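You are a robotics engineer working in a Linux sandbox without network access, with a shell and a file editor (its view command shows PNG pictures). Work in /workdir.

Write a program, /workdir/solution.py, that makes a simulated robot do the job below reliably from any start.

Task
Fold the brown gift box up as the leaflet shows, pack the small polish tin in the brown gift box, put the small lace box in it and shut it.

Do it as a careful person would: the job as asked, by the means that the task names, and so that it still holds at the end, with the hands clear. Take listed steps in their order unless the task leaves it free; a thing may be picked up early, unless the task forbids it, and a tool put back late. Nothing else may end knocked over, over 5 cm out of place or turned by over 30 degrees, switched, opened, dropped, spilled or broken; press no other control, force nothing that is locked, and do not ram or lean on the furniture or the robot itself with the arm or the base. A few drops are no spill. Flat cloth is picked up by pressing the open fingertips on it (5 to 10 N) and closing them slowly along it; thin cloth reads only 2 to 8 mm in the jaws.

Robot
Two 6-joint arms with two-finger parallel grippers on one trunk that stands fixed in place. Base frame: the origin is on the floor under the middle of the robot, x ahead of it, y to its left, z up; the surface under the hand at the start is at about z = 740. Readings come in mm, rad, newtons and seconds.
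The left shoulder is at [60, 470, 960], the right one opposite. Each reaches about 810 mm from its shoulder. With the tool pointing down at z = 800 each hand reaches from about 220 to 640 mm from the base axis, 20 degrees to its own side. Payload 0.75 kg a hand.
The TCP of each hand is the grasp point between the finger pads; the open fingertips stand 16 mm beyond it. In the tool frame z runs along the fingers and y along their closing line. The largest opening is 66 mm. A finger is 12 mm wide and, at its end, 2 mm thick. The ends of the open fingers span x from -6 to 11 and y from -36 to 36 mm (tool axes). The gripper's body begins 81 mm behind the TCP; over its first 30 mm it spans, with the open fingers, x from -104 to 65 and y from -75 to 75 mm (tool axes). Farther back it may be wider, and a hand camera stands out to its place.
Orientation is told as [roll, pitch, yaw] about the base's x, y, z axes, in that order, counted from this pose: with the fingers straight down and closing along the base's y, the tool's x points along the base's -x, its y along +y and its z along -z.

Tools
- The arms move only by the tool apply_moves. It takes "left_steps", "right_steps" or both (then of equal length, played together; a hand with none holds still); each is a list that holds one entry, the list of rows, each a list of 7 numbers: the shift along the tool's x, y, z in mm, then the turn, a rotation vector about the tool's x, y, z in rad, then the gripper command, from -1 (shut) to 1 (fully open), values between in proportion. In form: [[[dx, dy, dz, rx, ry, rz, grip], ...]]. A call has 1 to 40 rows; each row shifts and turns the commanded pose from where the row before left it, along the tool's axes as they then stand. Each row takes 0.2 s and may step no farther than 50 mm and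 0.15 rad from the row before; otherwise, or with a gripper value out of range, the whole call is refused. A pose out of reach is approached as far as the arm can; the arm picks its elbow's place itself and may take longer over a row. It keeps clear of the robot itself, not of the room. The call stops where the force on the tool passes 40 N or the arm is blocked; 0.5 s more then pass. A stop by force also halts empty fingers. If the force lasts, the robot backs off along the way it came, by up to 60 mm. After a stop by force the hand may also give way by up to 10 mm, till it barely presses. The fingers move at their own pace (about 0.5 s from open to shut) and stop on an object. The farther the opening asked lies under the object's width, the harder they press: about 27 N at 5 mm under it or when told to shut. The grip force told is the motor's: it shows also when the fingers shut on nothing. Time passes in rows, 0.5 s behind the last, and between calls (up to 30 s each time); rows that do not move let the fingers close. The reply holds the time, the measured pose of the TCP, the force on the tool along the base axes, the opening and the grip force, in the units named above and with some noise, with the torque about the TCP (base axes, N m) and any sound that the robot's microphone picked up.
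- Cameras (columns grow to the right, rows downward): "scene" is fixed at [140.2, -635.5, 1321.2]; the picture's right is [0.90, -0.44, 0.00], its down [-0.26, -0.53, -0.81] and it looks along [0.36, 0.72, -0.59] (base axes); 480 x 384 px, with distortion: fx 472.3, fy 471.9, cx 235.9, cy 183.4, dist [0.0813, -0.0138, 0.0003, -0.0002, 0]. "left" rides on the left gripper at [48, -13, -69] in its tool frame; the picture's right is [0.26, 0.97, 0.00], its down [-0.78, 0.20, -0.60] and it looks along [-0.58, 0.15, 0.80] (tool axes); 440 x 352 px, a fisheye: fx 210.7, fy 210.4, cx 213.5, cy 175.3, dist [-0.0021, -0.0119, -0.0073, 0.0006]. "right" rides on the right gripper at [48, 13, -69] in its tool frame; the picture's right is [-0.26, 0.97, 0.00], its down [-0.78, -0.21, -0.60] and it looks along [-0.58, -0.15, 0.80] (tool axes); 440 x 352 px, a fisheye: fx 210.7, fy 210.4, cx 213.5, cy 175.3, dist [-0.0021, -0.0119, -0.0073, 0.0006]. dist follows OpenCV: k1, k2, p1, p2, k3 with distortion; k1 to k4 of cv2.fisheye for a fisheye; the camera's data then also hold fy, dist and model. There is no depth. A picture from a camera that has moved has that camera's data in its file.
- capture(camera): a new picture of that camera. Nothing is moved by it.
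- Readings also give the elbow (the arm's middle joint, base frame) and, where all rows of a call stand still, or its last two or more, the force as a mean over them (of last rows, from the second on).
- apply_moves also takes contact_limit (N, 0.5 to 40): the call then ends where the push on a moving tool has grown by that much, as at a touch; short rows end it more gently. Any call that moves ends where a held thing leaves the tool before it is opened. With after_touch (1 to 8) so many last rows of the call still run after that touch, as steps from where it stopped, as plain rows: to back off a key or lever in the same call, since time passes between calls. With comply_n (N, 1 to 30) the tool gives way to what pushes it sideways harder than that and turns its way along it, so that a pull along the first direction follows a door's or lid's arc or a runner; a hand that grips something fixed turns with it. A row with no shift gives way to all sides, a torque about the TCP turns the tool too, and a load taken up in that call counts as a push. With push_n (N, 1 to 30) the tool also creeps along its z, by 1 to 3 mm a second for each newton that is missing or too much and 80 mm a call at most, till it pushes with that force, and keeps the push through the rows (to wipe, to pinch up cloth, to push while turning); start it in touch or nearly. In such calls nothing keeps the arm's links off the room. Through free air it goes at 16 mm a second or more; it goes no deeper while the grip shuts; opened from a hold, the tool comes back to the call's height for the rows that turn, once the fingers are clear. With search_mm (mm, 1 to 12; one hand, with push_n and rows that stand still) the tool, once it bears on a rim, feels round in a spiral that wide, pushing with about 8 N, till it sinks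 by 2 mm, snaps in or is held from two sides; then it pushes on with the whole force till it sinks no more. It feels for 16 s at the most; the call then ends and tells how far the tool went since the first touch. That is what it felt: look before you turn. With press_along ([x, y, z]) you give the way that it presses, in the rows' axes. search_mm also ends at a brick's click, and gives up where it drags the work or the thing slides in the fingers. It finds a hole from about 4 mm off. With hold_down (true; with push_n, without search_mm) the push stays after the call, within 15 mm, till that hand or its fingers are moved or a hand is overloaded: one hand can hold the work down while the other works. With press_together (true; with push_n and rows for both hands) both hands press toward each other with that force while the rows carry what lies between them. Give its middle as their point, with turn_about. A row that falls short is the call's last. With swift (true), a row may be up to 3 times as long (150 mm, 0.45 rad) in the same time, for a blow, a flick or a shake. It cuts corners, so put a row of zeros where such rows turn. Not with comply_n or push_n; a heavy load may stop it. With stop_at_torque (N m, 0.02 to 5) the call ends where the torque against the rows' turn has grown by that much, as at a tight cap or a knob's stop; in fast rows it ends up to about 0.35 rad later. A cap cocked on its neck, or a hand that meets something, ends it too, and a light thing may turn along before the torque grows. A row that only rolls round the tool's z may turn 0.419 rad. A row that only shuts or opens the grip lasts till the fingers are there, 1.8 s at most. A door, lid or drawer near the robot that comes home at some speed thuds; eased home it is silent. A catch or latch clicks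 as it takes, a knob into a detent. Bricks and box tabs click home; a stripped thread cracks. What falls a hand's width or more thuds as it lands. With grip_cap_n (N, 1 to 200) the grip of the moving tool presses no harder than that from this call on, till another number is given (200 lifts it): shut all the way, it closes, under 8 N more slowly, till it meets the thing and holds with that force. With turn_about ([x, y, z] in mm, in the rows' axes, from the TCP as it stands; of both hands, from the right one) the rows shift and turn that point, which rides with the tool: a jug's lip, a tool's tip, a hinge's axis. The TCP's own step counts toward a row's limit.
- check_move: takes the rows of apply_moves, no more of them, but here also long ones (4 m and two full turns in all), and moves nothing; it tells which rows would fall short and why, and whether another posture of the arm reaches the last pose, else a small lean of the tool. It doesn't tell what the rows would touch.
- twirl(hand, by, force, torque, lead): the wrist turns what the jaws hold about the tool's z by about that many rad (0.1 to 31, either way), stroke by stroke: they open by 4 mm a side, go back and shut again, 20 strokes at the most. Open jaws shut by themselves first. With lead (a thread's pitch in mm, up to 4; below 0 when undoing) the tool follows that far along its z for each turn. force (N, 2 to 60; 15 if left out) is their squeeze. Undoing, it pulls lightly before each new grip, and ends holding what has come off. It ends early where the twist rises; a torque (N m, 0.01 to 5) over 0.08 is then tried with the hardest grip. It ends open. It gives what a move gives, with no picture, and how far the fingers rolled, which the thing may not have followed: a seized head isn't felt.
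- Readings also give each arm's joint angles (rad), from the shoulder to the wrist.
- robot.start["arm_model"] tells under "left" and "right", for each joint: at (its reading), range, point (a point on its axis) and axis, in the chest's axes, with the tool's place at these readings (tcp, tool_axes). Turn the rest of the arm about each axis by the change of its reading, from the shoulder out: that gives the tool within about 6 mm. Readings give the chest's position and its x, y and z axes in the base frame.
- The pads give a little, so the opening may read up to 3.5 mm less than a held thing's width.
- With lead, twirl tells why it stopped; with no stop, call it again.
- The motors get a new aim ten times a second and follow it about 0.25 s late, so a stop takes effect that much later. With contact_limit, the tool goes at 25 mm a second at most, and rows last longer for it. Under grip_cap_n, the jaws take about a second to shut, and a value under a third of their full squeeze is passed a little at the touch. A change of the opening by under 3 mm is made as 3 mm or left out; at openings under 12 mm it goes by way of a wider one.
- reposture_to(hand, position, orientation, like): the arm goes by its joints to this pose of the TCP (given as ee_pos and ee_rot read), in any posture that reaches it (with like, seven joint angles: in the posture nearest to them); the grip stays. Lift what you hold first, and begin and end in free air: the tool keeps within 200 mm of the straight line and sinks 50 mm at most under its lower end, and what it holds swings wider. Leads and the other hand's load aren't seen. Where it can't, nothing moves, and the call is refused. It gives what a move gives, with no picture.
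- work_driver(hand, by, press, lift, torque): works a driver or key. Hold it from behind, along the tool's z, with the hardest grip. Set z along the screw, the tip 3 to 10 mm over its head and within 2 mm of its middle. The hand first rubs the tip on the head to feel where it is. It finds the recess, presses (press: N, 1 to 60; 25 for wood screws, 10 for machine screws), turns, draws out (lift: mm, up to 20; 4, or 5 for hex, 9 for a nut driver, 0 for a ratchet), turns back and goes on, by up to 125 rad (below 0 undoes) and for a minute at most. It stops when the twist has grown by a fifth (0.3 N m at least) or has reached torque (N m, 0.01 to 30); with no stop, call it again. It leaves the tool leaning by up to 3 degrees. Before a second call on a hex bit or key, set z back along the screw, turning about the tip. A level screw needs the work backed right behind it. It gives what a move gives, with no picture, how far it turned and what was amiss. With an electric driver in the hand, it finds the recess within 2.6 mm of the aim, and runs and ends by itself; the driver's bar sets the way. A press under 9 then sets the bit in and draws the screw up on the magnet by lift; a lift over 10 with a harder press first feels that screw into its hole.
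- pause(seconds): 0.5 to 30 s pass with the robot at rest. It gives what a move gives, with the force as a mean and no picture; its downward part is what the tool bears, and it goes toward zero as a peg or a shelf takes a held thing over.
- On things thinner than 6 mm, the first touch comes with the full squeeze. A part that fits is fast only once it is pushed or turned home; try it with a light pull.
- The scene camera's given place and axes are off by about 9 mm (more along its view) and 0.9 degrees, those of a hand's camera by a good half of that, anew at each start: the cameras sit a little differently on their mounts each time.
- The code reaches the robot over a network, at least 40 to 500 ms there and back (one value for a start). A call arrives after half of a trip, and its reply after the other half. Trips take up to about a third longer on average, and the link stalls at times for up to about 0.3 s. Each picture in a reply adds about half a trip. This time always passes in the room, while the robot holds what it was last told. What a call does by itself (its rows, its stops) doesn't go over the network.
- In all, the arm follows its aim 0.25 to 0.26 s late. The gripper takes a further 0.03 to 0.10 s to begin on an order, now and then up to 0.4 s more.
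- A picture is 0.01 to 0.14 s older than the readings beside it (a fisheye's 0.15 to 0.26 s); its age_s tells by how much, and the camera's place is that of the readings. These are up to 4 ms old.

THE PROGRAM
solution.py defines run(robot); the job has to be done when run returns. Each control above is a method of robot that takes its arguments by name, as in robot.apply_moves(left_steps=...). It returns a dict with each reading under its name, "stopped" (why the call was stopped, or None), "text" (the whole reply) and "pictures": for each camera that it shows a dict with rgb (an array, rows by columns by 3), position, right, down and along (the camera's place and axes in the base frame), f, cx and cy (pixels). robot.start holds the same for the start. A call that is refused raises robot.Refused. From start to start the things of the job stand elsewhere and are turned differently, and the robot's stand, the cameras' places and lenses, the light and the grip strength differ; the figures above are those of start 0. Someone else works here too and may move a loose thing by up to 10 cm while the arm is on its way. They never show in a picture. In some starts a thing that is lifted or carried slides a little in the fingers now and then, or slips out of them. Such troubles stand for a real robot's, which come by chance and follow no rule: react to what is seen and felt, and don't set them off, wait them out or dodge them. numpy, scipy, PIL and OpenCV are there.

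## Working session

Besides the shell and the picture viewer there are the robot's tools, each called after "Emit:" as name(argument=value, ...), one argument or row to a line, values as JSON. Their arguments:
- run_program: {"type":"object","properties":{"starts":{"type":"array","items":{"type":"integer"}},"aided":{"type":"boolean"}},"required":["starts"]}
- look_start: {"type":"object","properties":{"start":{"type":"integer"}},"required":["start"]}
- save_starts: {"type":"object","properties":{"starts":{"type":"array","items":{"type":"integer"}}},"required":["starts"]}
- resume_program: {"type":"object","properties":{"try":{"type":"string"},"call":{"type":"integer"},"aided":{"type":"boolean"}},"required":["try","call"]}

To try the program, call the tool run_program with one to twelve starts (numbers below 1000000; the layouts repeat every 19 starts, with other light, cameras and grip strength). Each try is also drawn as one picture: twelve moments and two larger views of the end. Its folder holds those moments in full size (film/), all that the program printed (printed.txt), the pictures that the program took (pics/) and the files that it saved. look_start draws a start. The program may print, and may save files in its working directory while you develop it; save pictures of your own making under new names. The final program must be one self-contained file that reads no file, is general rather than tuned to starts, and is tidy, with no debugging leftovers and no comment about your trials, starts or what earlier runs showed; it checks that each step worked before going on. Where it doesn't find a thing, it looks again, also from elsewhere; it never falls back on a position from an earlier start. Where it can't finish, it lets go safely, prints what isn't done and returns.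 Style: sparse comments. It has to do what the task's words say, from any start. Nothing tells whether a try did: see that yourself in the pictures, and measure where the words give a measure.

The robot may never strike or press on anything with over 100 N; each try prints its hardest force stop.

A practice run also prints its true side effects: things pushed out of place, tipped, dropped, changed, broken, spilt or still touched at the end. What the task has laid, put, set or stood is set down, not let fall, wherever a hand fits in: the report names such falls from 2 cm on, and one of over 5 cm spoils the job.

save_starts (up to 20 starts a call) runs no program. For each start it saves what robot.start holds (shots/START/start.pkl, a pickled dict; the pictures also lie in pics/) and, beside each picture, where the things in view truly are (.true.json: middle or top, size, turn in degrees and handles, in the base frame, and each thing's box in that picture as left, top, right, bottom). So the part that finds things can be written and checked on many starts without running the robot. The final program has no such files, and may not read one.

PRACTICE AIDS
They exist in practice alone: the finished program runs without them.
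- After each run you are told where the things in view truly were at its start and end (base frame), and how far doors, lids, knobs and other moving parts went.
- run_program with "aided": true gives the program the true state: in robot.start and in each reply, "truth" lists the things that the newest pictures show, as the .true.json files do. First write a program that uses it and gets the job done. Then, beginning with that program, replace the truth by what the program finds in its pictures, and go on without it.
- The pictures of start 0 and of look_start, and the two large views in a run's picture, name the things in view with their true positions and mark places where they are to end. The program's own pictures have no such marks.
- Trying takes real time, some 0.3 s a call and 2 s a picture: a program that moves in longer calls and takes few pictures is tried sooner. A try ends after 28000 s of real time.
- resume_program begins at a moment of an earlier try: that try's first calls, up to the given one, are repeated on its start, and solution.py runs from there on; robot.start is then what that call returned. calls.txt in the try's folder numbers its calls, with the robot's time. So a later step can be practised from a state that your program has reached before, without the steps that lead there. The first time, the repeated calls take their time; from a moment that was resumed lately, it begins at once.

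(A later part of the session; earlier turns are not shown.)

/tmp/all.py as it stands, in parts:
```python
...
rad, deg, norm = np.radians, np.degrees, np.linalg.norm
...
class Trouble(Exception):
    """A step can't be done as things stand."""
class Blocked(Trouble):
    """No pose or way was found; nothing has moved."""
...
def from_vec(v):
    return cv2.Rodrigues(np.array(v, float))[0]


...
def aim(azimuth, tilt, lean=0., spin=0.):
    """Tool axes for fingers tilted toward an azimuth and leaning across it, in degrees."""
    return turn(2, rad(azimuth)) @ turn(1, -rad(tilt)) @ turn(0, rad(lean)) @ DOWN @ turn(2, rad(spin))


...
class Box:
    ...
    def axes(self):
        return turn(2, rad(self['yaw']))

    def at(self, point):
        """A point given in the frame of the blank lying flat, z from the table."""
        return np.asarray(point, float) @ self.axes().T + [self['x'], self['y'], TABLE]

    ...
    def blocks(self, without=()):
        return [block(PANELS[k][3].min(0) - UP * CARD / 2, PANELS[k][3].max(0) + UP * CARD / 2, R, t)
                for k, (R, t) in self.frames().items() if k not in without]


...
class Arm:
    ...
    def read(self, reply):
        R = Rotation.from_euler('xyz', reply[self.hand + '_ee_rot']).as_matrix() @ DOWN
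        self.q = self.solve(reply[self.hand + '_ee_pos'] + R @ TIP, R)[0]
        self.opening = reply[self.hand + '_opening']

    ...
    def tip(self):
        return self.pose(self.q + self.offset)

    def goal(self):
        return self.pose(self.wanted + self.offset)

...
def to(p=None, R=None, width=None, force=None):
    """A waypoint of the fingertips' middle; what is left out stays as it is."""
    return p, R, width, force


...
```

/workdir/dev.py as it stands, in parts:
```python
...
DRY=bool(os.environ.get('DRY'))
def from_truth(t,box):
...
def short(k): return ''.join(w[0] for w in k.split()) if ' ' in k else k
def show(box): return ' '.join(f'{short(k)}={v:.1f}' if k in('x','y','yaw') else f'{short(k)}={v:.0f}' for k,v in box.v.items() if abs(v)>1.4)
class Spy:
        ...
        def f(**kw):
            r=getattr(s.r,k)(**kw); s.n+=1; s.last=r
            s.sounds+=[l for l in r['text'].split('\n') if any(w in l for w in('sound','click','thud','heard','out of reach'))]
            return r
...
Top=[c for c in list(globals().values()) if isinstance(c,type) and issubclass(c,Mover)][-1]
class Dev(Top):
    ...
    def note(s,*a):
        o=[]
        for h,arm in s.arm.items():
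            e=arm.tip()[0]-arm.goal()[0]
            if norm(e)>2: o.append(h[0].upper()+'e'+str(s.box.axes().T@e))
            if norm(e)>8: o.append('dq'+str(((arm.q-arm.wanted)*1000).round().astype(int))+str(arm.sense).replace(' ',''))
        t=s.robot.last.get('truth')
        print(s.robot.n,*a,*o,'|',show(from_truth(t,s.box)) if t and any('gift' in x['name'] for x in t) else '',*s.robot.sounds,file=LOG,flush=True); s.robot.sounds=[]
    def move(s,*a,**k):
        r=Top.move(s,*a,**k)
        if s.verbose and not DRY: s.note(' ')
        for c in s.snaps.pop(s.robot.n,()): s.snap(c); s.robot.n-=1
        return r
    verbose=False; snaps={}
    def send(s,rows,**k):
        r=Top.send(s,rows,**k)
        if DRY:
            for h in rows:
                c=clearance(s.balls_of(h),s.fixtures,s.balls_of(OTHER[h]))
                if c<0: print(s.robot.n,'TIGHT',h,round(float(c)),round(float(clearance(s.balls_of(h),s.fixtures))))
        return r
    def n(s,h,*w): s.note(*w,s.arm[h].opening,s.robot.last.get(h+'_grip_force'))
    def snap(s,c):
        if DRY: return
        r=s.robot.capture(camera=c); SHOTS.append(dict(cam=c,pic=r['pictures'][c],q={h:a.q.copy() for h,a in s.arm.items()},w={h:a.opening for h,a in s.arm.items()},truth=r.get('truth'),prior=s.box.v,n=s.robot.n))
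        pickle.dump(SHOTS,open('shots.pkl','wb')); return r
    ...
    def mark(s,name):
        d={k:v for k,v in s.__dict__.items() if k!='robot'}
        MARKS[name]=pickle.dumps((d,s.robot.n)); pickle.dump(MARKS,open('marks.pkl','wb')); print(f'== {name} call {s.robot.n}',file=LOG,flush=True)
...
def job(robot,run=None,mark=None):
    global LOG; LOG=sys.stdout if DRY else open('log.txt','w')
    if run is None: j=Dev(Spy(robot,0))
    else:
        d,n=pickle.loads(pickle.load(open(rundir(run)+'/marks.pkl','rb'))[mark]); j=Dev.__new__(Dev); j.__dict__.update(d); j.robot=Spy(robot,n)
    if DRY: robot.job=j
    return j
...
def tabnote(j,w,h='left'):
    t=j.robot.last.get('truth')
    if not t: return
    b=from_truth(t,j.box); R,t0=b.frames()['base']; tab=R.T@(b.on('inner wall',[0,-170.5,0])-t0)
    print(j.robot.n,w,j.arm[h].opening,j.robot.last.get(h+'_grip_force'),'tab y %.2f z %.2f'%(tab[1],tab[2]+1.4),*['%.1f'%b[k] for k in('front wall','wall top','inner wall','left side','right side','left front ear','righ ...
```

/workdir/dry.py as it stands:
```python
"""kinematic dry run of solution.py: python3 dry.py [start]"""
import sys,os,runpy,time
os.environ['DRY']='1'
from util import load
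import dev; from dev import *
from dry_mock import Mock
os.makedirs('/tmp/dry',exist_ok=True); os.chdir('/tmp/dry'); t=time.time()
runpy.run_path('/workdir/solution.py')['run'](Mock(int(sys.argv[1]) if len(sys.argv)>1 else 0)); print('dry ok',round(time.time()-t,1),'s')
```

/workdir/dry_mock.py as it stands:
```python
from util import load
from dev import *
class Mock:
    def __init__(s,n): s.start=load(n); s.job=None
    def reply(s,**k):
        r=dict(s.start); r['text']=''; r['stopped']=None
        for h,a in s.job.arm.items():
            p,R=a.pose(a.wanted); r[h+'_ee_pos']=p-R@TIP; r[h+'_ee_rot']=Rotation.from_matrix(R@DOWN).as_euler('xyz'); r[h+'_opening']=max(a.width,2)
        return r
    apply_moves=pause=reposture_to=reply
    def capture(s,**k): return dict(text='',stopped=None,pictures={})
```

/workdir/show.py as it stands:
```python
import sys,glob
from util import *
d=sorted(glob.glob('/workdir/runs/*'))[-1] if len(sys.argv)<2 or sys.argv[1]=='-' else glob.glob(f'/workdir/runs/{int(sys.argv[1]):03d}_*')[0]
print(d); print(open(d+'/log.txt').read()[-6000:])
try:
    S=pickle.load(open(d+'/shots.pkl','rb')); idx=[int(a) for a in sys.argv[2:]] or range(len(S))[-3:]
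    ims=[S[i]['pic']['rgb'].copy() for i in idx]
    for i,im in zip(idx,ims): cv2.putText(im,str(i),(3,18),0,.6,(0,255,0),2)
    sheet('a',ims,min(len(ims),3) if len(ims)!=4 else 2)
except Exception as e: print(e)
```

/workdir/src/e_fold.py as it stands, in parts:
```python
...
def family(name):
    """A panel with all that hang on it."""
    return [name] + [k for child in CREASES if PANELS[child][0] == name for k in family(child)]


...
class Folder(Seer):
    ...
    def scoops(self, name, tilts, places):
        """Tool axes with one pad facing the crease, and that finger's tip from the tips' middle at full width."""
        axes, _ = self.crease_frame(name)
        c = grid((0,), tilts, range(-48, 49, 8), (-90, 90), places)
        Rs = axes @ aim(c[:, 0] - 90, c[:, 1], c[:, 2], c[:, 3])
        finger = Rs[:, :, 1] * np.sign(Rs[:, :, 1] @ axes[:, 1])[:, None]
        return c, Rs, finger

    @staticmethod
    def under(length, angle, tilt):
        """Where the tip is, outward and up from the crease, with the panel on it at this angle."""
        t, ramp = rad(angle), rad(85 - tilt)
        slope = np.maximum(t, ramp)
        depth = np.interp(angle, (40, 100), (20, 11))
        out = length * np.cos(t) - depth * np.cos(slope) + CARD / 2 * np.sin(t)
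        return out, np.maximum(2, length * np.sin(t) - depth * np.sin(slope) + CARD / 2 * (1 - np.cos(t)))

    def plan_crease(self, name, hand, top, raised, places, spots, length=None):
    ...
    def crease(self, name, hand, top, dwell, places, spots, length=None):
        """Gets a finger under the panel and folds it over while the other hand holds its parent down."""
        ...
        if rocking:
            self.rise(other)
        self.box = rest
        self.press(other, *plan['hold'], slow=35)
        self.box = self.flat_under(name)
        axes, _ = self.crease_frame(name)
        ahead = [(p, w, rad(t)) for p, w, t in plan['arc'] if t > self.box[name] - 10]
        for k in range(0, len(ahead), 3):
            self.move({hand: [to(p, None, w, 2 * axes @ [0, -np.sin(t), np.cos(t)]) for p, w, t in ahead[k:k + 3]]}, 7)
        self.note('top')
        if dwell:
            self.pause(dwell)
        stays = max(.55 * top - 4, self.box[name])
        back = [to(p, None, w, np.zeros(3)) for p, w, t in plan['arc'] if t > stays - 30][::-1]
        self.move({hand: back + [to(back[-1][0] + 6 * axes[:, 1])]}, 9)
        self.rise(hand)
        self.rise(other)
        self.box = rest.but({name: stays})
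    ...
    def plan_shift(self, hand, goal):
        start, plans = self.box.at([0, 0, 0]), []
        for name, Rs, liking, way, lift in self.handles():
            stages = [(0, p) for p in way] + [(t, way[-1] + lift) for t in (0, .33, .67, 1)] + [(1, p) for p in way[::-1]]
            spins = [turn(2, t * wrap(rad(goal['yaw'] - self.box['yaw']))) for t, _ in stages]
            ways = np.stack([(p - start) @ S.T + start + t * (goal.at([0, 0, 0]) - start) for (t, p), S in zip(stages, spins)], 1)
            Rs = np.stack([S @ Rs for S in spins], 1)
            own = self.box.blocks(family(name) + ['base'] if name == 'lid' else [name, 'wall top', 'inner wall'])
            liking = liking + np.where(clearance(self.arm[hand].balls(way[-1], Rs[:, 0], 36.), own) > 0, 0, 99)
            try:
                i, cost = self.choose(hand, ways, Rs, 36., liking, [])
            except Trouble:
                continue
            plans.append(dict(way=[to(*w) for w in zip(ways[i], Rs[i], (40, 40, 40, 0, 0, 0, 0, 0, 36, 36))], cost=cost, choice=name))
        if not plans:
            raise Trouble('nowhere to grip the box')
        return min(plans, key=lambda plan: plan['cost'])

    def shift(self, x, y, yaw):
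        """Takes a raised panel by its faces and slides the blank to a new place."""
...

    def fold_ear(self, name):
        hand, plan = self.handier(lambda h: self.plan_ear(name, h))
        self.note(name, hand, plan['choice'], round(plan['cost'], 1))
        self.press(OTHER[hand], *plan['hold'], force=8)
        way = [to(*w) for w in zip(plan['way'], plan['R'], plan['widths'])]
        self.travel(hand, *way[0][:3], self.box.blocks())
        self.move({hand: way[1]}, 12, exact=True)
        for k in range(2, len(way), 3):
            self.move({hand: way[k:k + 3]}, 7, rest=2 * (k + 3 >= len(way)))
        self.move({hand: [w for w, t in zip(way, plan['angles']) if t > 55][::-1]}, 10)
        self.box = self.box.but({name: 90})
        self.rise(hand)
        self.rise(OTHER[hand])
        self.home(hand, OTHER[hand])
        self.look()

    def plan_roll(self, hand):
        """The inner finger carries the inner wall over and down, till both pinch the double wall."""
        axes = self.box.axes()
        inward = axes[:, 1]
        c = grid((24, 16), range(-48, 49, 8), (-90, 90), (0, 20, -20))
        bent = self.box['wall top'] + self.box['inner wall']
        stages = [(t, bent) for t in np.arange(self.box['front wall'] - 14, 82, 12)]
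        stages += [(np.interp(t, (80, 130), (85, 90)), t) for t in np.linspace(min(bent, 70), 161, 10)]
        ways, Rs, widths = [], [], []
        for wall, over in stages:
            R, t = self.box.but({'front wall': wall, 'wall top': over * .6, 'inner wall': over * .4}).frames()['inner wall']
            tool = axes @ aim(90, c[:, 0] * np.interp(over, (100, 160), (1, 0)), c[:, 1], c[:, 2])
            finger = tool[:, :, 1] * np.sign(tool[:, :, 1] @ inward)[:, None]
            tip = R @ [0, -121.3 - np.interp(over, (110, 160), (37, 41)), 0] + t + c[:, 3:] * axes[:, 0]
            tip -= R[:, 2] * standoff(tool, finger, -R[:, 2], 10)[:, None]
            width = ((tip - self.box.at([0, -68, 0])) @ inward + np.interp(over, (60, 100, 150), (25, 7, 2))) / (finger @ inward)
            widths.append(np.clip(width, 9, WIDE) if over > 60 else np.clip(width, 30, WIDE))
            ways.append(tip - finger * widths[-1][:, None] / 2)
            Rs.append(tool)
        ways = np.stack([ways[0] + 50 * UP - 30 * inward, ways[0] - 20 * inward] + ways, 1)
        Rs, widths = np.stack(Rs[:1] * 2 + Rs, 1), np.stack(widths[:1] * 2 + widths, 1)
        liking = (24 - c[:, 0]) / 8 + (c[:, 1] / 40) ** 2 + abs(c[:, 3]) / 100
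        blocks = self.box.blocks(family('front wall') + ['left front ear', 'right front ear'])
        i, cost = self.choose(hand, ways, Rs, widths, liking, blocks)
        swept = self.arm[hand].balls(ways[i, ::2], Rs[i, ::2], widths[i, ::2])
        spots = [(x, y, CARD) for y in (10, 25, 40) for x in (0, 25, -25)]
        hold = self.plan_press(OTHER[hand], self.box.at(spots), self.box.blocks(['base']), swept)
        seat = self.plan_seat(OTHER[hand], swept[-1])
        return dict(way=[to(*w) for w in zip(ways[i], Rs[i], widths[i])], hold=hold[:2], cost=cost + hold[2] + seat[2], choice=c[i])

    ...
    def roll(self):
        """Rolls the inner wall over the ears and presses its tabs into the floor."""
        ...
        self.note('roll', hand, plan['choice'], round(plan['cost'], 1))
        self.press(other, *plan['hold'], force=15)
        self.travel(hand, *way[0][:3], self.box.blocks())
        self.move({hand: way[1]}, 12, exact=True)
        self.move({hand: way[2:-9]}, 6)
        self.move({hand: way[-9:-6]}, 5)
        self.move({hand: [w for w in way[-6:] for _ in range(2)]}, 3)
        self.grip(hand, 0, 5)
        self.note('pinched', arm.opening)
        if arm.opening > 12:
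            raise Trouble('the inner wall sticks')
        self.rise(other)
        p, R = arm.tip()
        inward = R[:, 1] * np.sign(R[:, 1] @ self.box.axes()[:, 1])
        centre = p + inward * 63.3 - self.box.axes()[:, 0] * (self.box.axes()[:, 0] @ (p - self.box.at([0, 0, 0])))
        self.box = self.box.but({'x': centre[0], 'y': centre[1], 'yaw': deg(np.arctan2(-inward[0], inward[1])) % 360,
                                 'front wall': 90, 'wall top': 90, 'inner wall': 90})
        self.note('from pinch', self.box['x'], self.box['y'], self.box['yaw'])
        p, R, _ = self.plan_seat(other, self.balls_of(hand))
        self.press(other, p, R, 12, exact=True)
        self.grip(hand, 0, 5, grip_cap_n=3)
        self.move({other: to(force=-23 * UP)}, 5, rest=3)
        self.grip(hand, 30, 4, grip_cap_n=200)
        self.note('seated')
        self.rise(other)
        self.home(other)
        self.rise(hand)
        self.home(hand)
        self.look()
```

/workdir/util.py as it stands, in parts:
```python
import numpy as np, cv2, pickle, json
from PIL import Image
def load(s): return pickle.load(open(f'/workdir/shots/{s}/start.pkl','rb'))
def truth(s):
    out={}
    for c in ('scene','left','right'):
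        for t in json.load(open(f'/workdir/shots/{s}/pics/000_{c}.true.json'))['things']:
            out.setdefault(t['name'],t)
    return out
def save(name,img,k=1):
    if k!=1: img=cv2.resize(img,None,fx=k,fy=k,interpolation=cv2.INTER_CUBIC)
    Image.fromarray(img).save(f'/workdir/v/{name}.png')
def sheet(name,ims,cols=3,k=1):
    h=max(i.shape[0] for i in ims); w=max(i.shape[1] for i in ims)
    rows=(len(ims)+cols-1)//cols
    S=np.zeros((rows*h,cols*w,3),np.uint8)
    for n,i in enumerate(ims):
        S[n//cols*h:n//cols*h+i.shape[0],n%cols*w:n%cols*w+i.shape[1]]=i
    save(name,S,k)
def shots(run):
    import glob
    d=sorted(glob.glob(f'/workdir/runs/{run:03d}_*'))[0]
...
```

```bash
cd /workdir && python3 - <<'E'
s=open('/workdir/src/e_fold.py').read()
s=s.replace("""        self.note('pinched', arm.opening)
""","""        self.note('pinched', arm.opening); self.mark('jam'); self.probe(hand)
""")
open('/workdir/src/e_fold.py','w').write(s)
E
cat > solution.py <<'E'
import sys; sys.path.insert(0,'/workdir')
from dev import *
@guarded
def run(robot):
    j=job(robot,29,'front')
    def probe(h):
        p,R=j.arm[h].goal(); x=j.box.axes()[:,0]; tabnote(j,'jam')
        for t in(3,6,9,12,6,0):
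            j.move({h:to(p,from_vec(x*rad(t))@R)},2,rest=1); tabnote(j,t)
        raise Trouble('end')
    Dev.probe=lambda s,h: probe(h)
    j.roll()
E
python3 dry.py | cut -c1-200 | tail -3
```

```text
    raise Trouble('end')
dev.Trouble: end
dry ok 0.7 s
```

Emit:
resume_program(
  try="029_start0",
  call=188,
  aided=true,
)

```text
start 0: the program ran to its end; ended at 500 s after 10 calls; force stops 0; side effects: care box is still touched; care box inner is still touched; picture: runs/042_start0/film.png
truly, at the start (base frame, mm): brown gift box middle [395.0, 29.0, 741.0], turned 175.0 degrees; small polish tin middle [316.0, 283.0, 749.0], turned -86.0 degrees; brown gift box inside top [395.0, 28.0, 743.0], turned 175.0 degrees; small lace box middle [538.0, 285.0, 749.0], turned -131.0 degrees; shoe cream jar middle [378.0, 455.0, 766.0], turned -85.0 degrees; shoe cream jar middle [463.0, 455.0, 766.0], turned -100.0 degrees; brown gift box right back ear middle [277.0, -50.0, 741.0], turned to 0.0 degrees (shut 90.0, open 0.0); brown gift box right side middle [285.0, 40.0, 741.0], turned to 0.0 degrees (shut 90.0, open 0.0); shoe cream jar middle [548.0, 455.0, 766.0], turned -70.0 degrees; brown gift box back wall middle [387.0, -61.0, 741.0], turned to -0.0 degrees (shut 90.0, open 0.0); brown gift box right lid wing middle [279.0, -140.0, 741.0], turned to 0.0 degrees (shut 90.0, open 0.0); foot rest middle [403.0, 540.0, 753.0], turned 0.0 degrees; brown gift box lid middle [379.0, -146.0, 741.0], turned to -0.0 degrees (shut 90.0, open 0.0); brown gift box right front ear middle [293.0, 132.0, 741.0], turned to -0.0 degrees (shut 90.0, open 0.0); brown gift box inner wall middle [408.0, 174.0, 741.0], turned to -0.0 degrees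 (shut 90.0, open 0.0); thumb nut middle [528.0, 540.0, 747.0], turned 0.0 degrees
truly, at the end (base frame, mm): brown gift box middle [424.0, 10.0, 741.0], turned -165.0 degrees; small polish tin middle [316.0, 283.0, 749.0], turned -86.0 degrees; brown gift box inside top [425.0, 9.0, 743.0], turned -165.0 degrees; small lace box middle [538.0, 285.0, 749.0], turned -131.0 degrees; brown gift box inner wall middle [411.0, 61.0, 773.0], turned to 106.5 degrees (shut 90.0, open 0.0); brown gift box front wall middle [407.0, 75.0, 766.0], turned to 88.9 degrees (shut 90.0, open 0.0); brown gift box wall top middle [407.0, 73.0, 792.0], turned to 48.1 degrees (shut 90.0, open 0.0); brown gift box back wall middle [448.0, -77.0, 741.0], turned to 0.0 degrees (shut 90.0, open 0.0); brown gift box left front ear middle [465.0, 87.0, 767.0], turned to 89.5 degrees (shut 90.0, open 0.0); brown gift box left back ear middle [501.0, -39.0, 767.0], turned to 80.3 degrees (shut 90.0, open 0.0); brown gift box right back ear middle [382.0, -67.0, 767.0], turned to 89.6 degrees (shut 90.0, open 0.0); brown gift box right front ear middle [351.0, 57.0, 767.0], turned to 89.5 degrees (shut 90.0, open 0.0); brown gift box left side middle [509.0, 33.0, 766.0], turned to 86.4 degrees (shut 90.0, open 0.0); brown gift box right side middle [339.0, -12.0, 766.0], turned to 86.5 degrees (shut 90.0, open 0.0); brown gift box lid middle [469.0, -158.0, 758.0], turned to 15.4 degrees (shut 90.0, open 0.0); brown gift box left lid wing middle [566.0, -135.0, 759.0], turned to 0.0 degrees (shut 90.0, open 0.0)
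truly, parts that move: brown gift box right back ear turns from 90 (shut) to 0 (open) degrees: 0 at the start, 0 to 89.6 on the way, 89.6 at the end; brown gift box right side turns from 90 (shut) to 0 (open) degrees: 0 at the start, 0 to 86.5 on the way, 86.5 at the end; brown gift box back wall turns from 90 (shut) to 0 (open) degrees: -0 at the start, -0 to -0 on the way, 0 at the end; brown gift box right lid wing turns from 90 (shut) to 0 (open) degrees: 0 at the start, 0 to 0.1 on the way, 0.1 at the end; brown gift box lid turns from 90 (shut) to 0 (open) degrees: -0 at the start, -0 to 15.4 on the way, 15.4 at the end; brown gift box right front ear turns from 90 (shut) to 0 (open) degrees: -0 at the start, -0 to 107.9 on the way, 89.5 at the end; brown gift box inner wall turns from 90 (shut) to 0 (open) degrees: -0 at the start, -0 to 106.5 on the way, 106.5 at the end; brown gift box wall top turns from 90 (shut) to 0 (open) degrees: 1.4 at the start, 1.4 to 48.1 on the way, 48.1 at the end
```

```bash
cd /workdir; python3 show.py - | cut -c1-200 | grep -v '^ '
```

```text
/workdir/runs/042_start0
188 roll left [ 24.  -8. -90.   0.] 3.2 Le[-4.3  1.4 -0.4] | x=424.8 y=11.0 yaw=195.1 fw=45 lid=15 lf=6 rs=85 rfe=89 rbe=90 ls=80 lfe=92 lbe=80
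Traceback (most recent call last):
dev.Trouble: move cut short: stopped in row 34 (left hand): the held thing left the tool; the commanded pose is now the measured one

[Errno 2] No such file or directory: '/workdir/runs/042_start0/shots.pkl'
```

```bash
cd /workdir
grep -v '^[0-9]*  ' runs/029_start0/log.txt | sed -e 's/dq\[[^]]*\]\[[01]*\]//g' | cut -c1-170 | head -34; ls runs/029_start0; cat runs/029_start0/solution.py 2>/dev/null
```

```text
35 look#0 x=424.2 y=-17.1 yaw=135.6 rock=10 bw=-2 lid=12 lf=6
35 left side [  0.  42. -24. -90.   0.] 1.9 [-20.  -30.    4.9] Le[ 2.5  0.3 -1. ] | x=424.2 y=-17.1 yaw=135.6 rock=10 bw=-2 lid=12 lf=6
50 top Le[ 5.6 -0.7 -1.6] Re[-5.9 -2.3  8.7]  | x=416.7 y=-10.7 yaw=135.6 lid=15 lf=6 ls=139 lfe=-10 lbe=-10
58 look#2 x=416.6 y=-10.7 yaw=135.4 lid=15 lf=6 ls=84
== far call 58
62 look#3 x=416.1 y=-10.8 yaw=135.5 rock=10 bw=-2 lid=12 lf=6 ls=84
62 right side [  0.  48.  16. -90.  30.] 1.7 [20.  30.   4.9] Le[ 1.  -0.6  1.7] | x=416.1 y=-10.8 yaw=135.5 rock=10 bw=-2 lid=12 lf=6 ls=84
78 top Le[-1.   1.6  9.2]  Re[-1.8  3.9 -1.4] | x=416.7 y=-18.0 yaw=134.8 lid=15 lf=6 rs=148 rfe=-30 rbe=-30 ls=84
86 look#5 x=416.7 y=-17.5 yaw=134.8 lid=15 lf=6 rs=91 rfe=-30 rbe=-30 ls=84
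== near call 86
86 right front ear left [  0. -24. -90.] 0.5 Le[2.2 0.9 0.9] Re[1.8 1.  1.2] | x=416.7 y=-17.5 yaw=134.8 lid=15 lf=6 rs=91 rfe=-30 rbe=-30 ls=84
102 look#7 x=416.0 y=-18.2 yaw=134.8 lid=16 lf=6 rs=85 rfe=90 rbe=-30 ls=84
== right front call 102
102 left back ear right [ 0. -8. 90.] 1.1 Le[ 1.4 -2.4  0.3] | x=416.0 y=-18.2 yaw=134.8 lid=16 lf=6 rs=85 rfe=90 rbe=-30 ls=84
120 look#9 x=427.7 y=5.0 yaw=132.9 lid=19 lf=6 rs=85 rfe=90 rbe=-30 ls=80 lbe=80
== left back call 120
120 shift left right side 0.1 Le[ 0.2 -2.9 -0.7] Re[ 1.5 -0.1  3.7] | x=427.7 y=5.0 yaw=132.9 lid=19 lf=6 rs=85 rfe=90 rbe=-30 ls=80 lbe=80
129 look#11 x=425.1 y=16.1 yaw=195.9 lid=18 lf=6 rs=89 rfe=90 rbe=-30 ls=80 lbe=80
== B call 129
129 left front ear left [ 0. 24. 90.] 0.8 Le[-1.3 -2.9 -0.2] | x=425.1 y=16.1 yaw=195.9 lid=18 lf=6 rs=89 rfe=90 rbe=-30 ls=80 lbe=80
147 look#13 x=423.3 y=15.0 yaw=196.0 lid=18 lf=6 rs=89 rfe=90 rbe=-30 ls=80 lfe=92 lbe=80
== left front call 147
147 right back ear right [  0.   0. -90.] 1.3 Le[-2.6 -0.2  2.1] Re[-0.6 -2.   2.6] | x=423.3 y=15.0 yaw=196.0 lid=18 lf=6 rs=89 rfe=90 rbe=-30 ls=80 lfe=92 lbe=80
165 look#15 x=423.8 y=15.1 yaw=196.2 lid=18 lf=6 rs=85 rfe=90 rbe=90 ls=80 lfe=92 lbe=80
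== right back call 165
169 look#16 x=423.8 y=14.9 yaw=196.2 rock=10 bw=-2 lid=12 lf=6 rs=85 rfe=90 rbe=90 ls=80 lfe=92 lbe=80
169 front wall [  0.  42.   0. -90.  20.] 1.0 [30.   0.   4.1] Le[-2.6 -0.4  2.5] | x=423.8 y=14.9 yaw=196.2 rock=10 bw=-2 lid=12 lf=6 rs=85 rfe=90 rbe=90 ls=80 lfe=92 lb
180 top Re[ 3.   1.6 -1.6] | x=424.9 y=11.3 yaw=195.1 fw=84 wt=7 iw=6 lid=15 lf=6 rs=85 rfe=89 rbe=90 ls=80 lfe=92 lbe=80
188 look#18 x=424.8 y=11.0 yaw=195.1 fw=45 lid=15 lf=6 rs=85 rfe=89 rbe=90 ls=80 lfe=92 lbe=80
== front call 188
188 roll [ 24.  -8. -90.] 0.1 1.5 Le[-4.3  1.4 -0.4] | x=424.8 y=11.0 yaw=195.1 fw=45 lid=15 lf=6 rs=85 rfe=89 rbe=90 ls=80 lfe=92 lbe=80
204 pinched 18.2 Le[-1.2  4.8  9.6]  Re[ 0.4  1.8 -1.8] | x=423.8 y=9.5 yaw=195.1 fw=89 wt=93 iw=68 lid=15 lf=6 rs=90 rfe=90 rbe=90 ls=90 lfe=90 lbe=80
210 look#20 x=422.5 y=43.6 yaw=194.7 fw=52 wt=52 iw=35 lid=19 lf=6 rs=90 rfe=89 rbe=89 ls=85 lfe=89 lbe=80
== roll call 210
calls.txt
film
film.png
log.txt
marks.pkl
pics
printed.txt
shots.pkl
solution.py
import sys; sys.path.insert(0,'/workdir')
from dev import *
BASE=lambda s:[(s*x,y) for x in(40,20,0) for y in(0,30,-30,52,-52)]
@guarded
def run(robot):
    j=job(robot,26,'drag')
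    j.crease('left side','right',165,10,(0,-30,30,50),BASE(-1)); j.mark('far')
    j.crease('right side','left',165,10,(0,-30,30,-50),BASE(1)); j.mark('near')
    assert j.box['left side']%360>70 and j.box['right side']>70
    for e in ('right front','left back'): j.fold_ear(e+' ear'); j.mark(e); assert j.box[e+' ear']>60
    j.shift(425,15,197); j.mark('B')
    for e in ('left front','right back'): j.fold_ear(e+' ear'); j.mark(e); assert j.box[e+' ear']>60
    j.crease('front wall','left',92,2,(0,-20,20),[(x,y) for y in(-20,0,20,40) for x in(0,30,-30)],length=101); j.mark('front')
    j.verbose=True
    j.roll('left'); j.mark('roll')
```

```bash
cd /workdir && python3 - <<'E'
s=open('/workdir/src/e_fold.py').read()
s=s.replace("""            self.move({hand: [to(p, None, w, 2 * axes @ [0, -np.sin(t), np.cos(t)]) for p, w, t in ahead[k:k + 3]]}, 7)
""","""            self.move({hand: [to(p, None, w, np.interp(t, (2, 2.6), (2, 5)) * axes @ [0, -np.sin(t), np.cos(t)])
                              for p, w, t in ahead[k:k + 3]]}, 7)
""")
s=s.replace("(-90, 90), (0, 20, -20))\n        bent","(-90, 90), (40, -40, 0))\n        bent")
s=s.replace("np.interp(over, (110, 160), (37, 41))","np.interp(over, (110, 160), (36, 38))")
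s=s.replace("aim(90, c[:, 0] * np.interp(over, (100, 160), (1, 0)), c[:, 1], c[:, 2])","aim(90, (c[:, 0] + 4) * np.interp(over, (100, 160), (1, 0)) - 4, c[:, 1], c[:, 2])")
s=s.replace("+ abs(c[:, 3]) / 100\n        blocks = self.box.blocks(family('front wall')","+ (c[:, 3] == 0)\n        blocks = self.box.blocks(family('front wall')")
s=s.replace("""        self.note('pinched', arm.opening); self.mark('jam'); self.probe(hand)
""","""        tabnote(self, 'pinched', hand); self.mark('jam')
        p, R = arm.goal()
        for rocked in (4, 8, 12, 16):
            if arm.opening > 11:
                self.move({hand: to(p, from_vec(self.box.axes()[:, 0] * rad(rocked)) @ R)}, 2, rest=1)
                tabnote(self, rocked, hand)
        self.move({hand: to(p, from_vec(self.box.axes()[:, 0] * rad(4)) @ R)}, 3)
        tabnote(self, 'level', hand); self.mark('pinch')
""")
s=s.replace("self.note('seated')","tabnote(self, 'seated', hand)")
open('/workdir/src/e_fold.py','w').write(s)
E
cat > solution.py <<'E'
import sys; sys.path.insert(0,'/workdir')
from dev import *
BASE=lambda s:[(s*x,y) for x in(40,20,0) for y in(0,30,-30,52,-52)]
LID=[(x,y) for x in(0,30,-30) for y in(150,180,130)]
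@guarded
def run(robot):
    j=job(robot,26,'drag')
    j.crease('left side','right',165,28,(0,-30,30,50),BASE(-1)); j.mark('far')
    j.crease('right side','left',165,28,(0,-30,30,-50),BASE(1)); j.mark('near')
    assert j.box['left side']%360>70 and j.box['right side']>70
    for e in ('right front','left back'): j.fold_ear(e+' ear'); j.mark(e); assert j.box[e+' ear']>60
    j.shift(425,15,197); j.mark('B')
    for e in ('left front','right back'): j.fold_ear(e+' ear'); j.mark(e); assert j.box[e+' ear']>60
    j.crease('front wall','left',92,2,(0,-20,20),[(x,y) for y in(-20,0,20,40) for x in(0,30,-30)],length=101); j.mark('front')
    j.verbose=True
    j.roll(); j.mark('rolled'); j.verbose=False
    j.shift(400,90,195); j.mark('C')
    j.crease('right lid wing','right',170,10,(0,-15,10),LID); j.mark('rw')
    j.crease('lid flap','right',172,20,(0,-30,30),LID); j.mark('flap')
E
python3 dry.py | cut -c1-150 | grep -v '^=='
```

```text
34 left side [  0.  42.  -8. -90.  30.] 1.6 [0.  0.  4.1] | 
47 top | 
56 right side [ 0. 42. 16. 90. 30.] 1.6 [ 0.  30.   4.1] | 
69 top | 
75 right front ear left [  0. -16. -90.] 0.6 | 
90 left back ear right [  0. -16.  90.] 2.3 | 
105 shift left right side 0.1 | 
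112 left front ear left [ 0. 24. 90.] 0.7 | 
127 right back ear right [  0.  -8. -90.] 2.8 | 
145 front wall [  0.  42.  -8. -90.   0.] 1.1 [30.  -0.   4.1] | 
155 top | 
Traceback (most recent call last):
  File "/workdir/dev.py", line 79, in run
    try: f(robot)
         ~^^^^^^^
  File "/workdir/solution.py", line 16, in run
    j.roll(); j.mark('rolled'); j.verbose=False
    ~~~~~~^^
  File "/tmp/all.py", line 777, in roll
    hand, plan = self.handier(self.plan_roll)
                 ~~~~~~~~~~~~^^^^^^^^^^^^^^^^
  File "/tmp/all.py", line 715, in handier
    raise Trouble('neither hand gets there')
dev.Trouble: neither hand gets there
dry ok 6.0 s
```

```bash
cd /workdir && python3 - <<'E'
s=open('/workdir/src/e_fold.py').read()
s=s.replace("""    @staticmethod
    def handier(planner):""","""    def handier(self, planner):""")
s=s.replace("""            except Trouble:
                continue
        if not plans:
            raise Trouble('neither hand gets there')""","""            except Blocked as why:
                self.why(hand, why)
        if not plans:
            raise Blocked('neither hand gets there')""")
s=s.replace("raise Trouble('nowhere to grip the box')","raise Blocked('nowhere to grip the box')")
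open('/workdir/src/e_fold.py','w').write(s)
s=open('/workdir/dev.py').read()
s=s.replace("    verbose=False; snaps={}","""    verbose=False; snaps={}
    def why(s,h,e):
        if os.environ.get('WHY'): print('   why',h,e,[f.name for f in traceback.extract_tb(e.__traceback__)][2:],file=LOG)""")
open('/workdir/dev.py','w').write(s)
E
WHY=1 python3 dry.py | cut -c1-150 | grep -A3 '155 top'
```

```text
155 top | 
== front call 161
   why left no clear pose for the right hand ['plan_seat', 'choose']
   why right no clear pose for the right hand ['choose']
```

```bash
cd /workdir && python3 - <<'E'
s=open('/workdir/src/e_fold.py').read()
a=s.index("    def handier(self, planner):"); b=s.index("    def fold_ear(self, name):")
s=s[:a]+'''    def cheapest(self, planner, *options):
        """The hand whose plan costs less, and that plan."""
        plans = []
        for hand, *choice in itertools.product(HANDS, *options):
            try:
                plans.append((hand, planner(hand, *choice)))
            except Blocked as why:
                self.why(hand, why)
        if not plans:
            raise Blocked('neither hand gets there')
        return min(plans, key=lambda item: item[1]['cost'])

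'''+s[b:]
s=s.replace('self.handier(self.plan_roll)','self.cheapest(self.plan_roll, (40, -40, 0))').replace('self.handier(','self.cheapest(')
s=s.replace("def plan_roll(self, hand):","def plan_roll(self, hand, place):").replace("(-90, 90), (40, -40, 0))\n        bent","(-90, 90), (place,))\n        bent")
open('/workdir/src/e_fold.py','w').write(s)
E
WHY=1 python3 dry.py | cut -c1-150 | grep -A30 '155 top'
```

```text
155 top | 
== front call 161
   why left no clear pose for the right hand ['plan_seat', 'choose']
   why right no clear pose for the right hand ['choose']
   why right no clear pose for the right hand ['choose']
   why right no clear pose for the right hand ['choose']
161 roll left [ 24.   0. -90. -40.] 2.6 | 
== jam call 170
== pinch call 171
172 from pinch 426.4988824000692 10.097376576934039 197.0 | 
== rolled call 183
183 shift left front wall 0.0 | 
== C call 190
190 right lid wing [  0.  42.   0. -90.  10.] 1.3 [  0.  150.    4.9] | 
202 top | 
== rw call 208
208 lid flap [ 0. 42.  0. 90.  0.] 1.3 [  0.  150.    3.6] | 
220 top | 
== flap call 226
dry ok 8.9 s
```

Emit:
resume_program(
  try="026_start0",
  call=31,
  aided=true,
)

```text
start 0: the program ran to its end; ended at 347 s after 89 calls; force stops 0; side effects: none; picture: runs/043_start0/film.png
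truly, at the start (base frame, mm): brown gift box middle [395.0, 29.0, 741.0], turned 175.0 degrees; small polish tin middle [316.0, 283.0, 749.0], turned -86.0 degrees; brown gift box inside top [395.0, 28.0, 743.0], turned 175.0 degrees; small lace box middle [538.0, 285.0, 749.0], turned -131.0 degrees; shoe cream jar middle [378.0, 455.0, 766.0], turned -85.0 degrees; shoe cream jar middle [463.0, 455.0, 766.0], turned -100.0 degrees; brown gift box right back ear middle [277.0, -50.0, 741.0], turned to 0.0 degrees (shut 90.0, open 0.0); brown gift box right side middle [285.0, 40.0, 741.0], turned to 0.0 degrees (shut 90.0, open 0.0); shoe cream jar middle [548.0, 455.0, 766.0], turned -70.0 degrees; brown gift box back wall middle [387.0, -61.0, 741.0], turned to -0.0 degrees (shut 90.0, open 0.0); brown gift box right lid wing middle [279.0, -140.0, 741.0], turned to 0.0 degrees (shut 90.0, open 0.0); foot rest middle [403.0, 540.0, 753.0], turned 0.0 degrees; brown gift box lid middle [379.0, -146.0, 741.0], turned to -0.0 degrees (shut 90.0, open 0.0); brown gift box right front ear middle [293.0, 132.0, 741.0], turned to -0.0 degrees (shut 90.0, open 0.0); brown gift box inner wall middle [408.0, 174.0, 741.0], turned to -0.0 degrees (shut 90.0, open 0.0); thumb nut middle [528.0, 540.0, 747.0], turned 0.0 degrees
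truly, at the end (base frame, mm): brown gift box middle [440.0, -2.0, 743.0], turned 142.0 degrees; small polish tin middle [316.0, 283.0, 749.0], turned -86.0 degrees; brown gift box inside top [439.0, -3.0, 745.0], turned 142.0 degrees; small lace box middle [538.0, 285.0, 749.0], turned -131.0 degrees; brown gift box lid flap middle [283.0, -200.0, 776.0], turned to 5.5 degrees (shut 90.0, open 0.0); brown gift box lid middle [332.0, -138.0, 756.0], turned to 17.4 degrees (shut 90.0, open 0.0); brown gift box right side middle [372.0, 53.0, 767.0], turned to 88.2 degrees (shut 90.0, open 0.0); brown gift box right back ear middle [307.0, -2.0, 769.0], turned to -40.4 degrees (shut 90.0, open 0.0); brown gift box right lid wing middle [252.0, -78.0, 756.0], turned to 0.1 degrees (shut 90.0, open 0.0); brown gift box left lid wing middle [408.0, -202.0, 756.0], turned to 0.0 degrees (shut 90.0, open 0.0); brown gift box right front ear middle [434.0, 84.0, 767.0], turned to 92.3 degrees (shut 90.0, open 0.0); brown gift box left back ear middle [443.0, -104.0, 770.0], turned to 53.5 degrees (shut 90.0, open 0.0); brown gift box back wall middle [384.0, -73.0, 743.0], turned to -5.6 degrees (shut 90.0, open 0.0); brown gift box front wall middle [497.0, 70.0, 742.0], turned to 1.4 degrees (shut 90.0, open 0.0); brown gift box wall top middle [514.0, 91.0, 742.0], turned to 0.2 degrees (shut 90.0, open 0.0); brown gift box inner wall middle [530.0, 112.0, 742.0], turned to -0.0 degrees (shut 90.0, open 0.0)
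truly, parts that move: brown gift box right back ear turns from 90 (shut) to 0 (open) degrees: 0 at the start, -71.5 to 1.7 on the way, -40.4 at the end; brown gift box right side turns from 90 (shut) to 0 (open) degrees: 0 at the start, 0 to 158.6 on the way, 88.2 at the end; brown gift box back wall turns from 90 (shut) to 0 (open) degrees: -0 at the start, -20.3 to -0 on the way, -5.6 at the end; brown gift box right lid wing turns from 90 (shut) to 0 (open) degrees: 0 at the start, 0 to 0.1 on the way, 0.1 at the end; brown gift box lid turns from 90 (shut) to 0 (open) degrees: -0 at the start, -0 to 21 on the way, 17.4 at the end; brown gift box right front ear turns from 90 (shut) to 0 (open) degrees: -0 at the start, -71.5 to 172 on the way, 92.3 at the end; brown gift box inner wall turns from 90 (shut) to 0 (open) degrees: -0 at the start, -0 to -0 on the way, -0 at the end; brown gift box lid flap turns from 90 (shut) to 0 (open) degrees: 5.5 at the start, 5.5 to 5.5 on the way, 5.5 at the end
```

```bash
cd /workdir; python3 show.py - | sed -e 's/dq\[[^]]*\]\[[01]*\]//g' | cut -c1-170 | grep -v '^ '
```

```text
/workdir/runs/043_start0
35 look#0 x=424.4 y=-16.7 yaw=135.9 rock=10 bw=-2 lid=12 lf=6
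35 left side [  0.  42. -24. -90.   0.] 2.0 [  0.  -30.    4.1] Le[ 2.  -0.1 -0.9] | x=424.4 y=-16.7 yaw=135.9 rock=10 bw=-2 lid=12 lf=6
50 top Le[ 5.2 -0.1 -1.8] Re[-4.4  0.8  7.5]  | x=416.2 y=-11.1 yaw=135.6 lid=16 lf=6 ls=142 lfe=-15 lbe=-15
58 look#2 x=415.9 y=-10.7 yaw=135.5 lid=16 lf=6 ls=88 lbe=-16
== far call 58
62 look#3 x=416.2 y=-10.7 yaw=135.5 rock=10 bw=-2 lid=12 lf=6 ls=88 lbe=-16
62 right side [  0.  48.  16. -90.  30.] 1.7 [-0.  30.   4.1] Le[1.2 0.3 2.8] Re[-0.9  2.2 -0.5] | x=416.2 y=-10.7 yaw=135.5 rock=10 bw=-2 lid=12 lf=6 ls=88 lbe=-16
75 top Le[-0.6  1.5  8.4]  Re[-1.4  4.5 -1.3] | x=417.5 y=-17.1 yaw=134.4 lid=15 lf=6 rs=149 rfe=-34 rbe=-34 ls=88 lfe=-16 lbe=-16
83 look#5 x=417.7 y=-16.4 yaw=134.4 lid=15 lf=6 rs=95 rfe=-40 rbe=-40 ls=88 lbe=-16
== near call 83
83 right front ear left [  0. -24. -90.] 0.6 Le[-0.6  1.1  2.9] | x=417.7 y=-16.4 yaw=134.4 lid=15 lf=6 rs=95 rfe=-40 rbe=-40 ls=88 lbe=-16
102 look#7 x=417.4 y=-16.5 yaw=134.3 lid=15 lf=6 rs=88 rfe=92 rbe=-40 ls=88 lbe=-16
== right front call 102
102 left back ear right [ 0. -8. 90.] 2.4 Le[2.4 0.3 0.9] | x=417.4 y=-16.5 yaw=134.3 lid=15 lf=6 rs=88 rfe=92 rbe=-40 ls=88 lbe=-16
120 look#9 x=440.5 y=-1.7 yaw=141.4 z=5 rock=-2 bw=-6 lid=17 lf=6 rs=88 rfe=92 rbe=-40 ls=88 lbe=54
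== left back call 120
Traceback (most recent call last):
AssertionError
```

```bash
cd /workdir && python3 - <<'E'
s=open('/workdir/dev.py').read()
a=s.index("    def move(s,*a,**k):"); b=s.index("    verbose=False; snaps={}")
s=s[:a]+s[b:]
s=s.replace("""        r=Top.send(s,rows,**k)
""","""        r=Top.send(s,rows,**k)
        if s.verbose and not DRY:
            f=[x.name for x in traceback.extract_stack()[-4:-1]]
            s.note(' ',[x for x in f if x not in('move',)][-1],*[h[0].upper()+str((s.box.axes().T@(s.arm[h].tip()[0]-s.box.at([0,0,0]))).round().astype(int))+'w%.0f'%s.arm[h].opening for h in rows])
        for c in s.snaps.pop(s.robot.n,()): s.snap(c); s.robot.n-=1
""")
s=s.replace("""        print(s.robot.n,*a,*o,'|',show(from_truth(t,s.box)) if t and any('gift' in x['name'] for x in t) else '',*s.robot.sounds,file=LOG,flush=True); s.robot.sounds=[]""",
"""        now=from_truth(t,s.box) if t and any('gift' in x['name'] for x in t) else None
        txt='' if now is None else show(now,getattr(s,'shown',None) if a[0]==' ' else None)
        if now is not None: s.shown=now
        print(s.robot.n,*a,*o,'|',txt,*s.robot.sounds,file=LOG,flush=True); s.robot.sounds=[]""")
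s=s.replace("""def show(box): return ' '.join(f'{short(k)}={v:.1f}' if k in('x','y','yaw') else f'{short(k)}={v:.0f}' for k,v in box.v.items() if abs(v)>1.4)""",
"""def show(box,old=None): return ' '.join(f'{short(k)}={v:.1f}' if k in('x','y','yaw') else f'{short(k)}={v:.0f}' for k,v in box.v.items() if abs(v-(old[k] if old else 0))>(1 if old else 1.4))""")
s=s.replace("            if norm(e)>8: o.append('dq'","            if norm(e)>12: o.append('dq'")
open('/workdir/dev.py','w').write(s)
E
cat > solution.py <<'E'
import sys; sys.path.insert(0,'/workdir')
from dev import *
@guarded
def run(robot):
    j=job(robot,43,'right front'); j.verbose=True
    j.snap('right')
    j.fold_ear('left back ear')
E
python3 dry.py | tail -2
```

```text
102 left back ear right [ 0. -8. 90.] 2.4 Le[2.4 0.3 0.9] | 
dry ok 0.5 s
```

Emit:
resume_program(
  try="043_start0",
  call=102,
  aided=true,
)

```text
start 0: the program ran to its end; ended at 349 s after 20 calls; force stops 0; side effects: none; picture: runs/044_start0/film.png
truly, at the start (base frame, mm): brown gift box middle [395.0, 29.0, 741.0], turned 175.0 degrees; small polish tin middle [316.0, 283.0, 749.0], turned -86.0 degrees; brown gift box inside top [395.0, 28.0, 743.0], turned 175.0 degrees; small lace box middle [538.0, 285.0, 749.0], turned -131.0 degrees; shoe cream jar middle [378.0, 455.0, 766.0], turned -85.0 degrees; shoe cream jar middle [463.0, 455.0, 766.0], turned -100.0 degrees; brown gift box right back ear middle [277.0, -50.0, 741.0], turned to 0.0 degrees (shut 90.0, open 0.0); brown gift box right side middle [285.0, 40.0, 741.0], turned to 0.0 degrees (shut 90.0, open 0.0); shoe cream jar middle [548.0, 455.0, 766.0], turned -70.0 degrees; brown gift box back wall middle [387.0,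 -61.0, 741.0], turned to -0.0 degrees (shut 90.0, open 0.0); brown gift box right lid wing middle [279.0, -140.0, 741.0], turned to 0.0 degrees (shut 90.0, open 0.0); foot rest middle [403.0, 540.0, 753.0], turned 0.0 degrees; brown gift box lid middle [379.0, -146.0, 741.0], turned to -0.0 degrees (shut 90.0, open 0.0); brown gift box right front ear middle [293.0, 132.0, 741.0], turned to -0.0 degrees (shut 90.0, open 0.0); brown gift box inner wall middle [408.0, 174.0, 741.0], turned to -0.0 degrees (shut 90.0, open 0.0); thumb nut middle [528.0, 540.0, 747.0], turned 0.0 degrees
truly, at the end (base frame, mm): brown gift box middle [438.0, -3.0, 743.0], turned 141.0 degrees; small polish tin middle [316.0, 283.0, 749.0], turned -86.0 degrees; brown gift box inside top [437.0, -4.0, 745.0], turned 141.0 degrees; small lace box middle [538.0, 285.0, 749.0], turned -131.0 degrees; brown gift box lid flap middle [280.0, -200.0, 777.0], turned to 5.5 degrees (shut 90.0, open 0.0); brown gift box lid middle [329.0, -139.0, 756.0], turned to 17.5 degrees (shut 90.0, open 0.0); brown gift box right side middle [370.0, 52.0, 767.0], turned to 88.2 degrees (shut 90.0, open 0.0); brown gift box right back ear middle [304.0, -2.0, 768.0], turned to -40.4 degrees (shut 90.0, open 0.0); brown gift box right lid wing middle [249.0, -78.0, 757.0], turned to 0.1 degrees (shut 90.0, open 0.0); brown gift box left lid wing middle [405.0, -203.0, 757.0], turned to 0.0 degrees (shut 90.0, open 0.0); brown gift box right front ear middle [432.0, 83.0, 767.0], turned to 91.9 degrees (shut 90.0, open 0.0); brown gift box left back ear middle [440.0, -103.0, 770.0], turned to 57.5 degrees (shut 90.0, open 0.0); brown gift box back wall middle [381.0, -73.0, 743.0], turned to -5.1 degrees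 (shut 90.0, open 0.0); brown gift box front wall middle [495.0, 68.0, 742.0], turned to 1.4 degrees (shut 90.0, open 0.0); brown gift box wall top middle [512.0, 89.0, 742.0], turned to 0.2 degrees (shut 90.0, open 0.0); brown gift box inner wall middle [529.0, 110.0, 742.0], turned to -0.0 degrees (shut 90.0, open 0.0)
truly, parts that move: brown gift box right back ear turns from 90 (shut) to 0 (open) degrees: 0 at the start, -71.5 to 1.7 on the way, -40.4 at the end; brown gift box right side turns from 90 (shut) to 0 (open) degrees: 0 at the start, 0 to 158.6 on the way, 88.2 at the end; brown gift box back wall turns from 90 (shut) to 0 (open) degrees: -0 at the start, -20.4 to -0 on the way, -5.1 at the end; brown gift box right lid wing turns from 90 (shut) to 0 (open) degrees: 0 at the start, 0 to 0.1 on the way, 0.1 at the end; brown gift box lid turns from 90 (shut) to 0 (open) degrees: -0 at the start, -0 to 21 on the way, 17.5 at the end; brown gift box right front ear turns from 90 (shut) to 0 (open) degrees: -0 at the start, -71.5 to 172 on the way, 91.9 at the end; brown gift box inner wall turns from 90 (shut) to 0 (open) degrees: -0 at the start, -0 to -0 on the way, -0 at the end; brown gift box lid flap turns from 90 (shut) to 0 (open) degrees: 5.5 at the start, 5.5 to 5.5 on the way, 5.5 at the end
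```

```bash
cd /workdir && python3 show.py - | cut -c1-170
```

```text
/workdir/runs/044_start0
103 left back ear right [ 0. -8. 90.] 2.4 Le[2.4 0.3 0.9] | x=417.4 y=-16.5 yaw=134.3 lid=15 lf=6 rs=88 rfe=92 rbe=-40 ls=88 lbe=-16
104   travel L[  44 -100  103]w0 Le[1.  2.5 1. ] Re[1.6 1.2 0.9] | lfe=-16
105   press L[ 37 -89  18]w0 Le[ 1.7  3.2 -0.5] Re[1.7 1.6 1. ] | 
106   press L[ 38 -89   3]w0 Le[ 3.4  3.3 -1.4] Re[1.7 1.8 1.1] | 
107   travel R[-136   90  100]w0 Le[ 3.5  3.2 -1.5] Re[1.3 1.5 1.9] | 
108   fold_ear R[-136   90   53]w0 Le[ 3.5  3.2 -1.5] | 
109   trim R[-136   89   51]w0 Le[ 3.5  3.2 -1.5] | 
110   trim R[-137   89   51]w0 Le[ 3.5  3.2 -1.5] | 
111   fold_ear R[-95 106  10]w0 Le[ 3.5  3.2 -1.5] Re[-0.7 -1.2  2. ] | lbe=-5
112   fold_ear R[-67 103  10]w2 Le[ 3.5  3.2 -1.5] Re[-3.   0.4  0.1] | z=2 bw=-2 ls=97 lbe=32
113   fold_ear R[-88  74  24]w61 Le[ 4.9 -7.4 -1.9] Re[-10.1   6.1   0.9] | x=426.0 y=-4.9 z=17 rock=-5 fw=5 bw=-20 lid=18 ls=103 lbe=58
114   fold_ear R[-78  35  23]w30 Le[  5.2 -13.   -1.8] dq[-18  -7  17 -21  -2 -10][000101] Re[-0.1  3.6 -0.4] | x=437.1 y=0.7 yaw=139.4 z=4 rock=-1 fw=1 bw=-5 ls=92 lbe=1
115   fold_ear R[-89  30  22]w13 Le[  5.4 -14.1  -1.7] dq[-20  -6  15 -22   1 -10][000101] Re[-7.   5.  -0.7] | x=439.9 yaw=141.0 lbe=111
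116   fold_ear R[-71  94  14]w30 Le[  5.3 -13.8  -1.6] dq[-19  -7  16 -21   0 -10][000101] Re[-1.3 -1.4  2.9] | ls=88 lbe=58
117   rise R[-81 101 111]w30 Le[  5.3 -13.5  -1.6] dq[-19  -7  15 -21   0 -11][000101] | 
118   rise L[  42 -101  102]w0 Re[-1.3 -1.2  2.5] | x=437.9 y=-2.8
119   travel R[-26 220 192]w66 Le[-0.9  0.8  2.1] Re[-0.5  1.6  2.2] | 
120   travel L[188  -6 190]w66 Re[-0.2  2.3  2.1] | lfe=0
122 look#2 x=438.0 y=-3.0 yaw=141.3 z=4 bw=-5 lid=18 lf=6 rs=88 rfe=92 rbe=-40 ls=89 lbe=58
```

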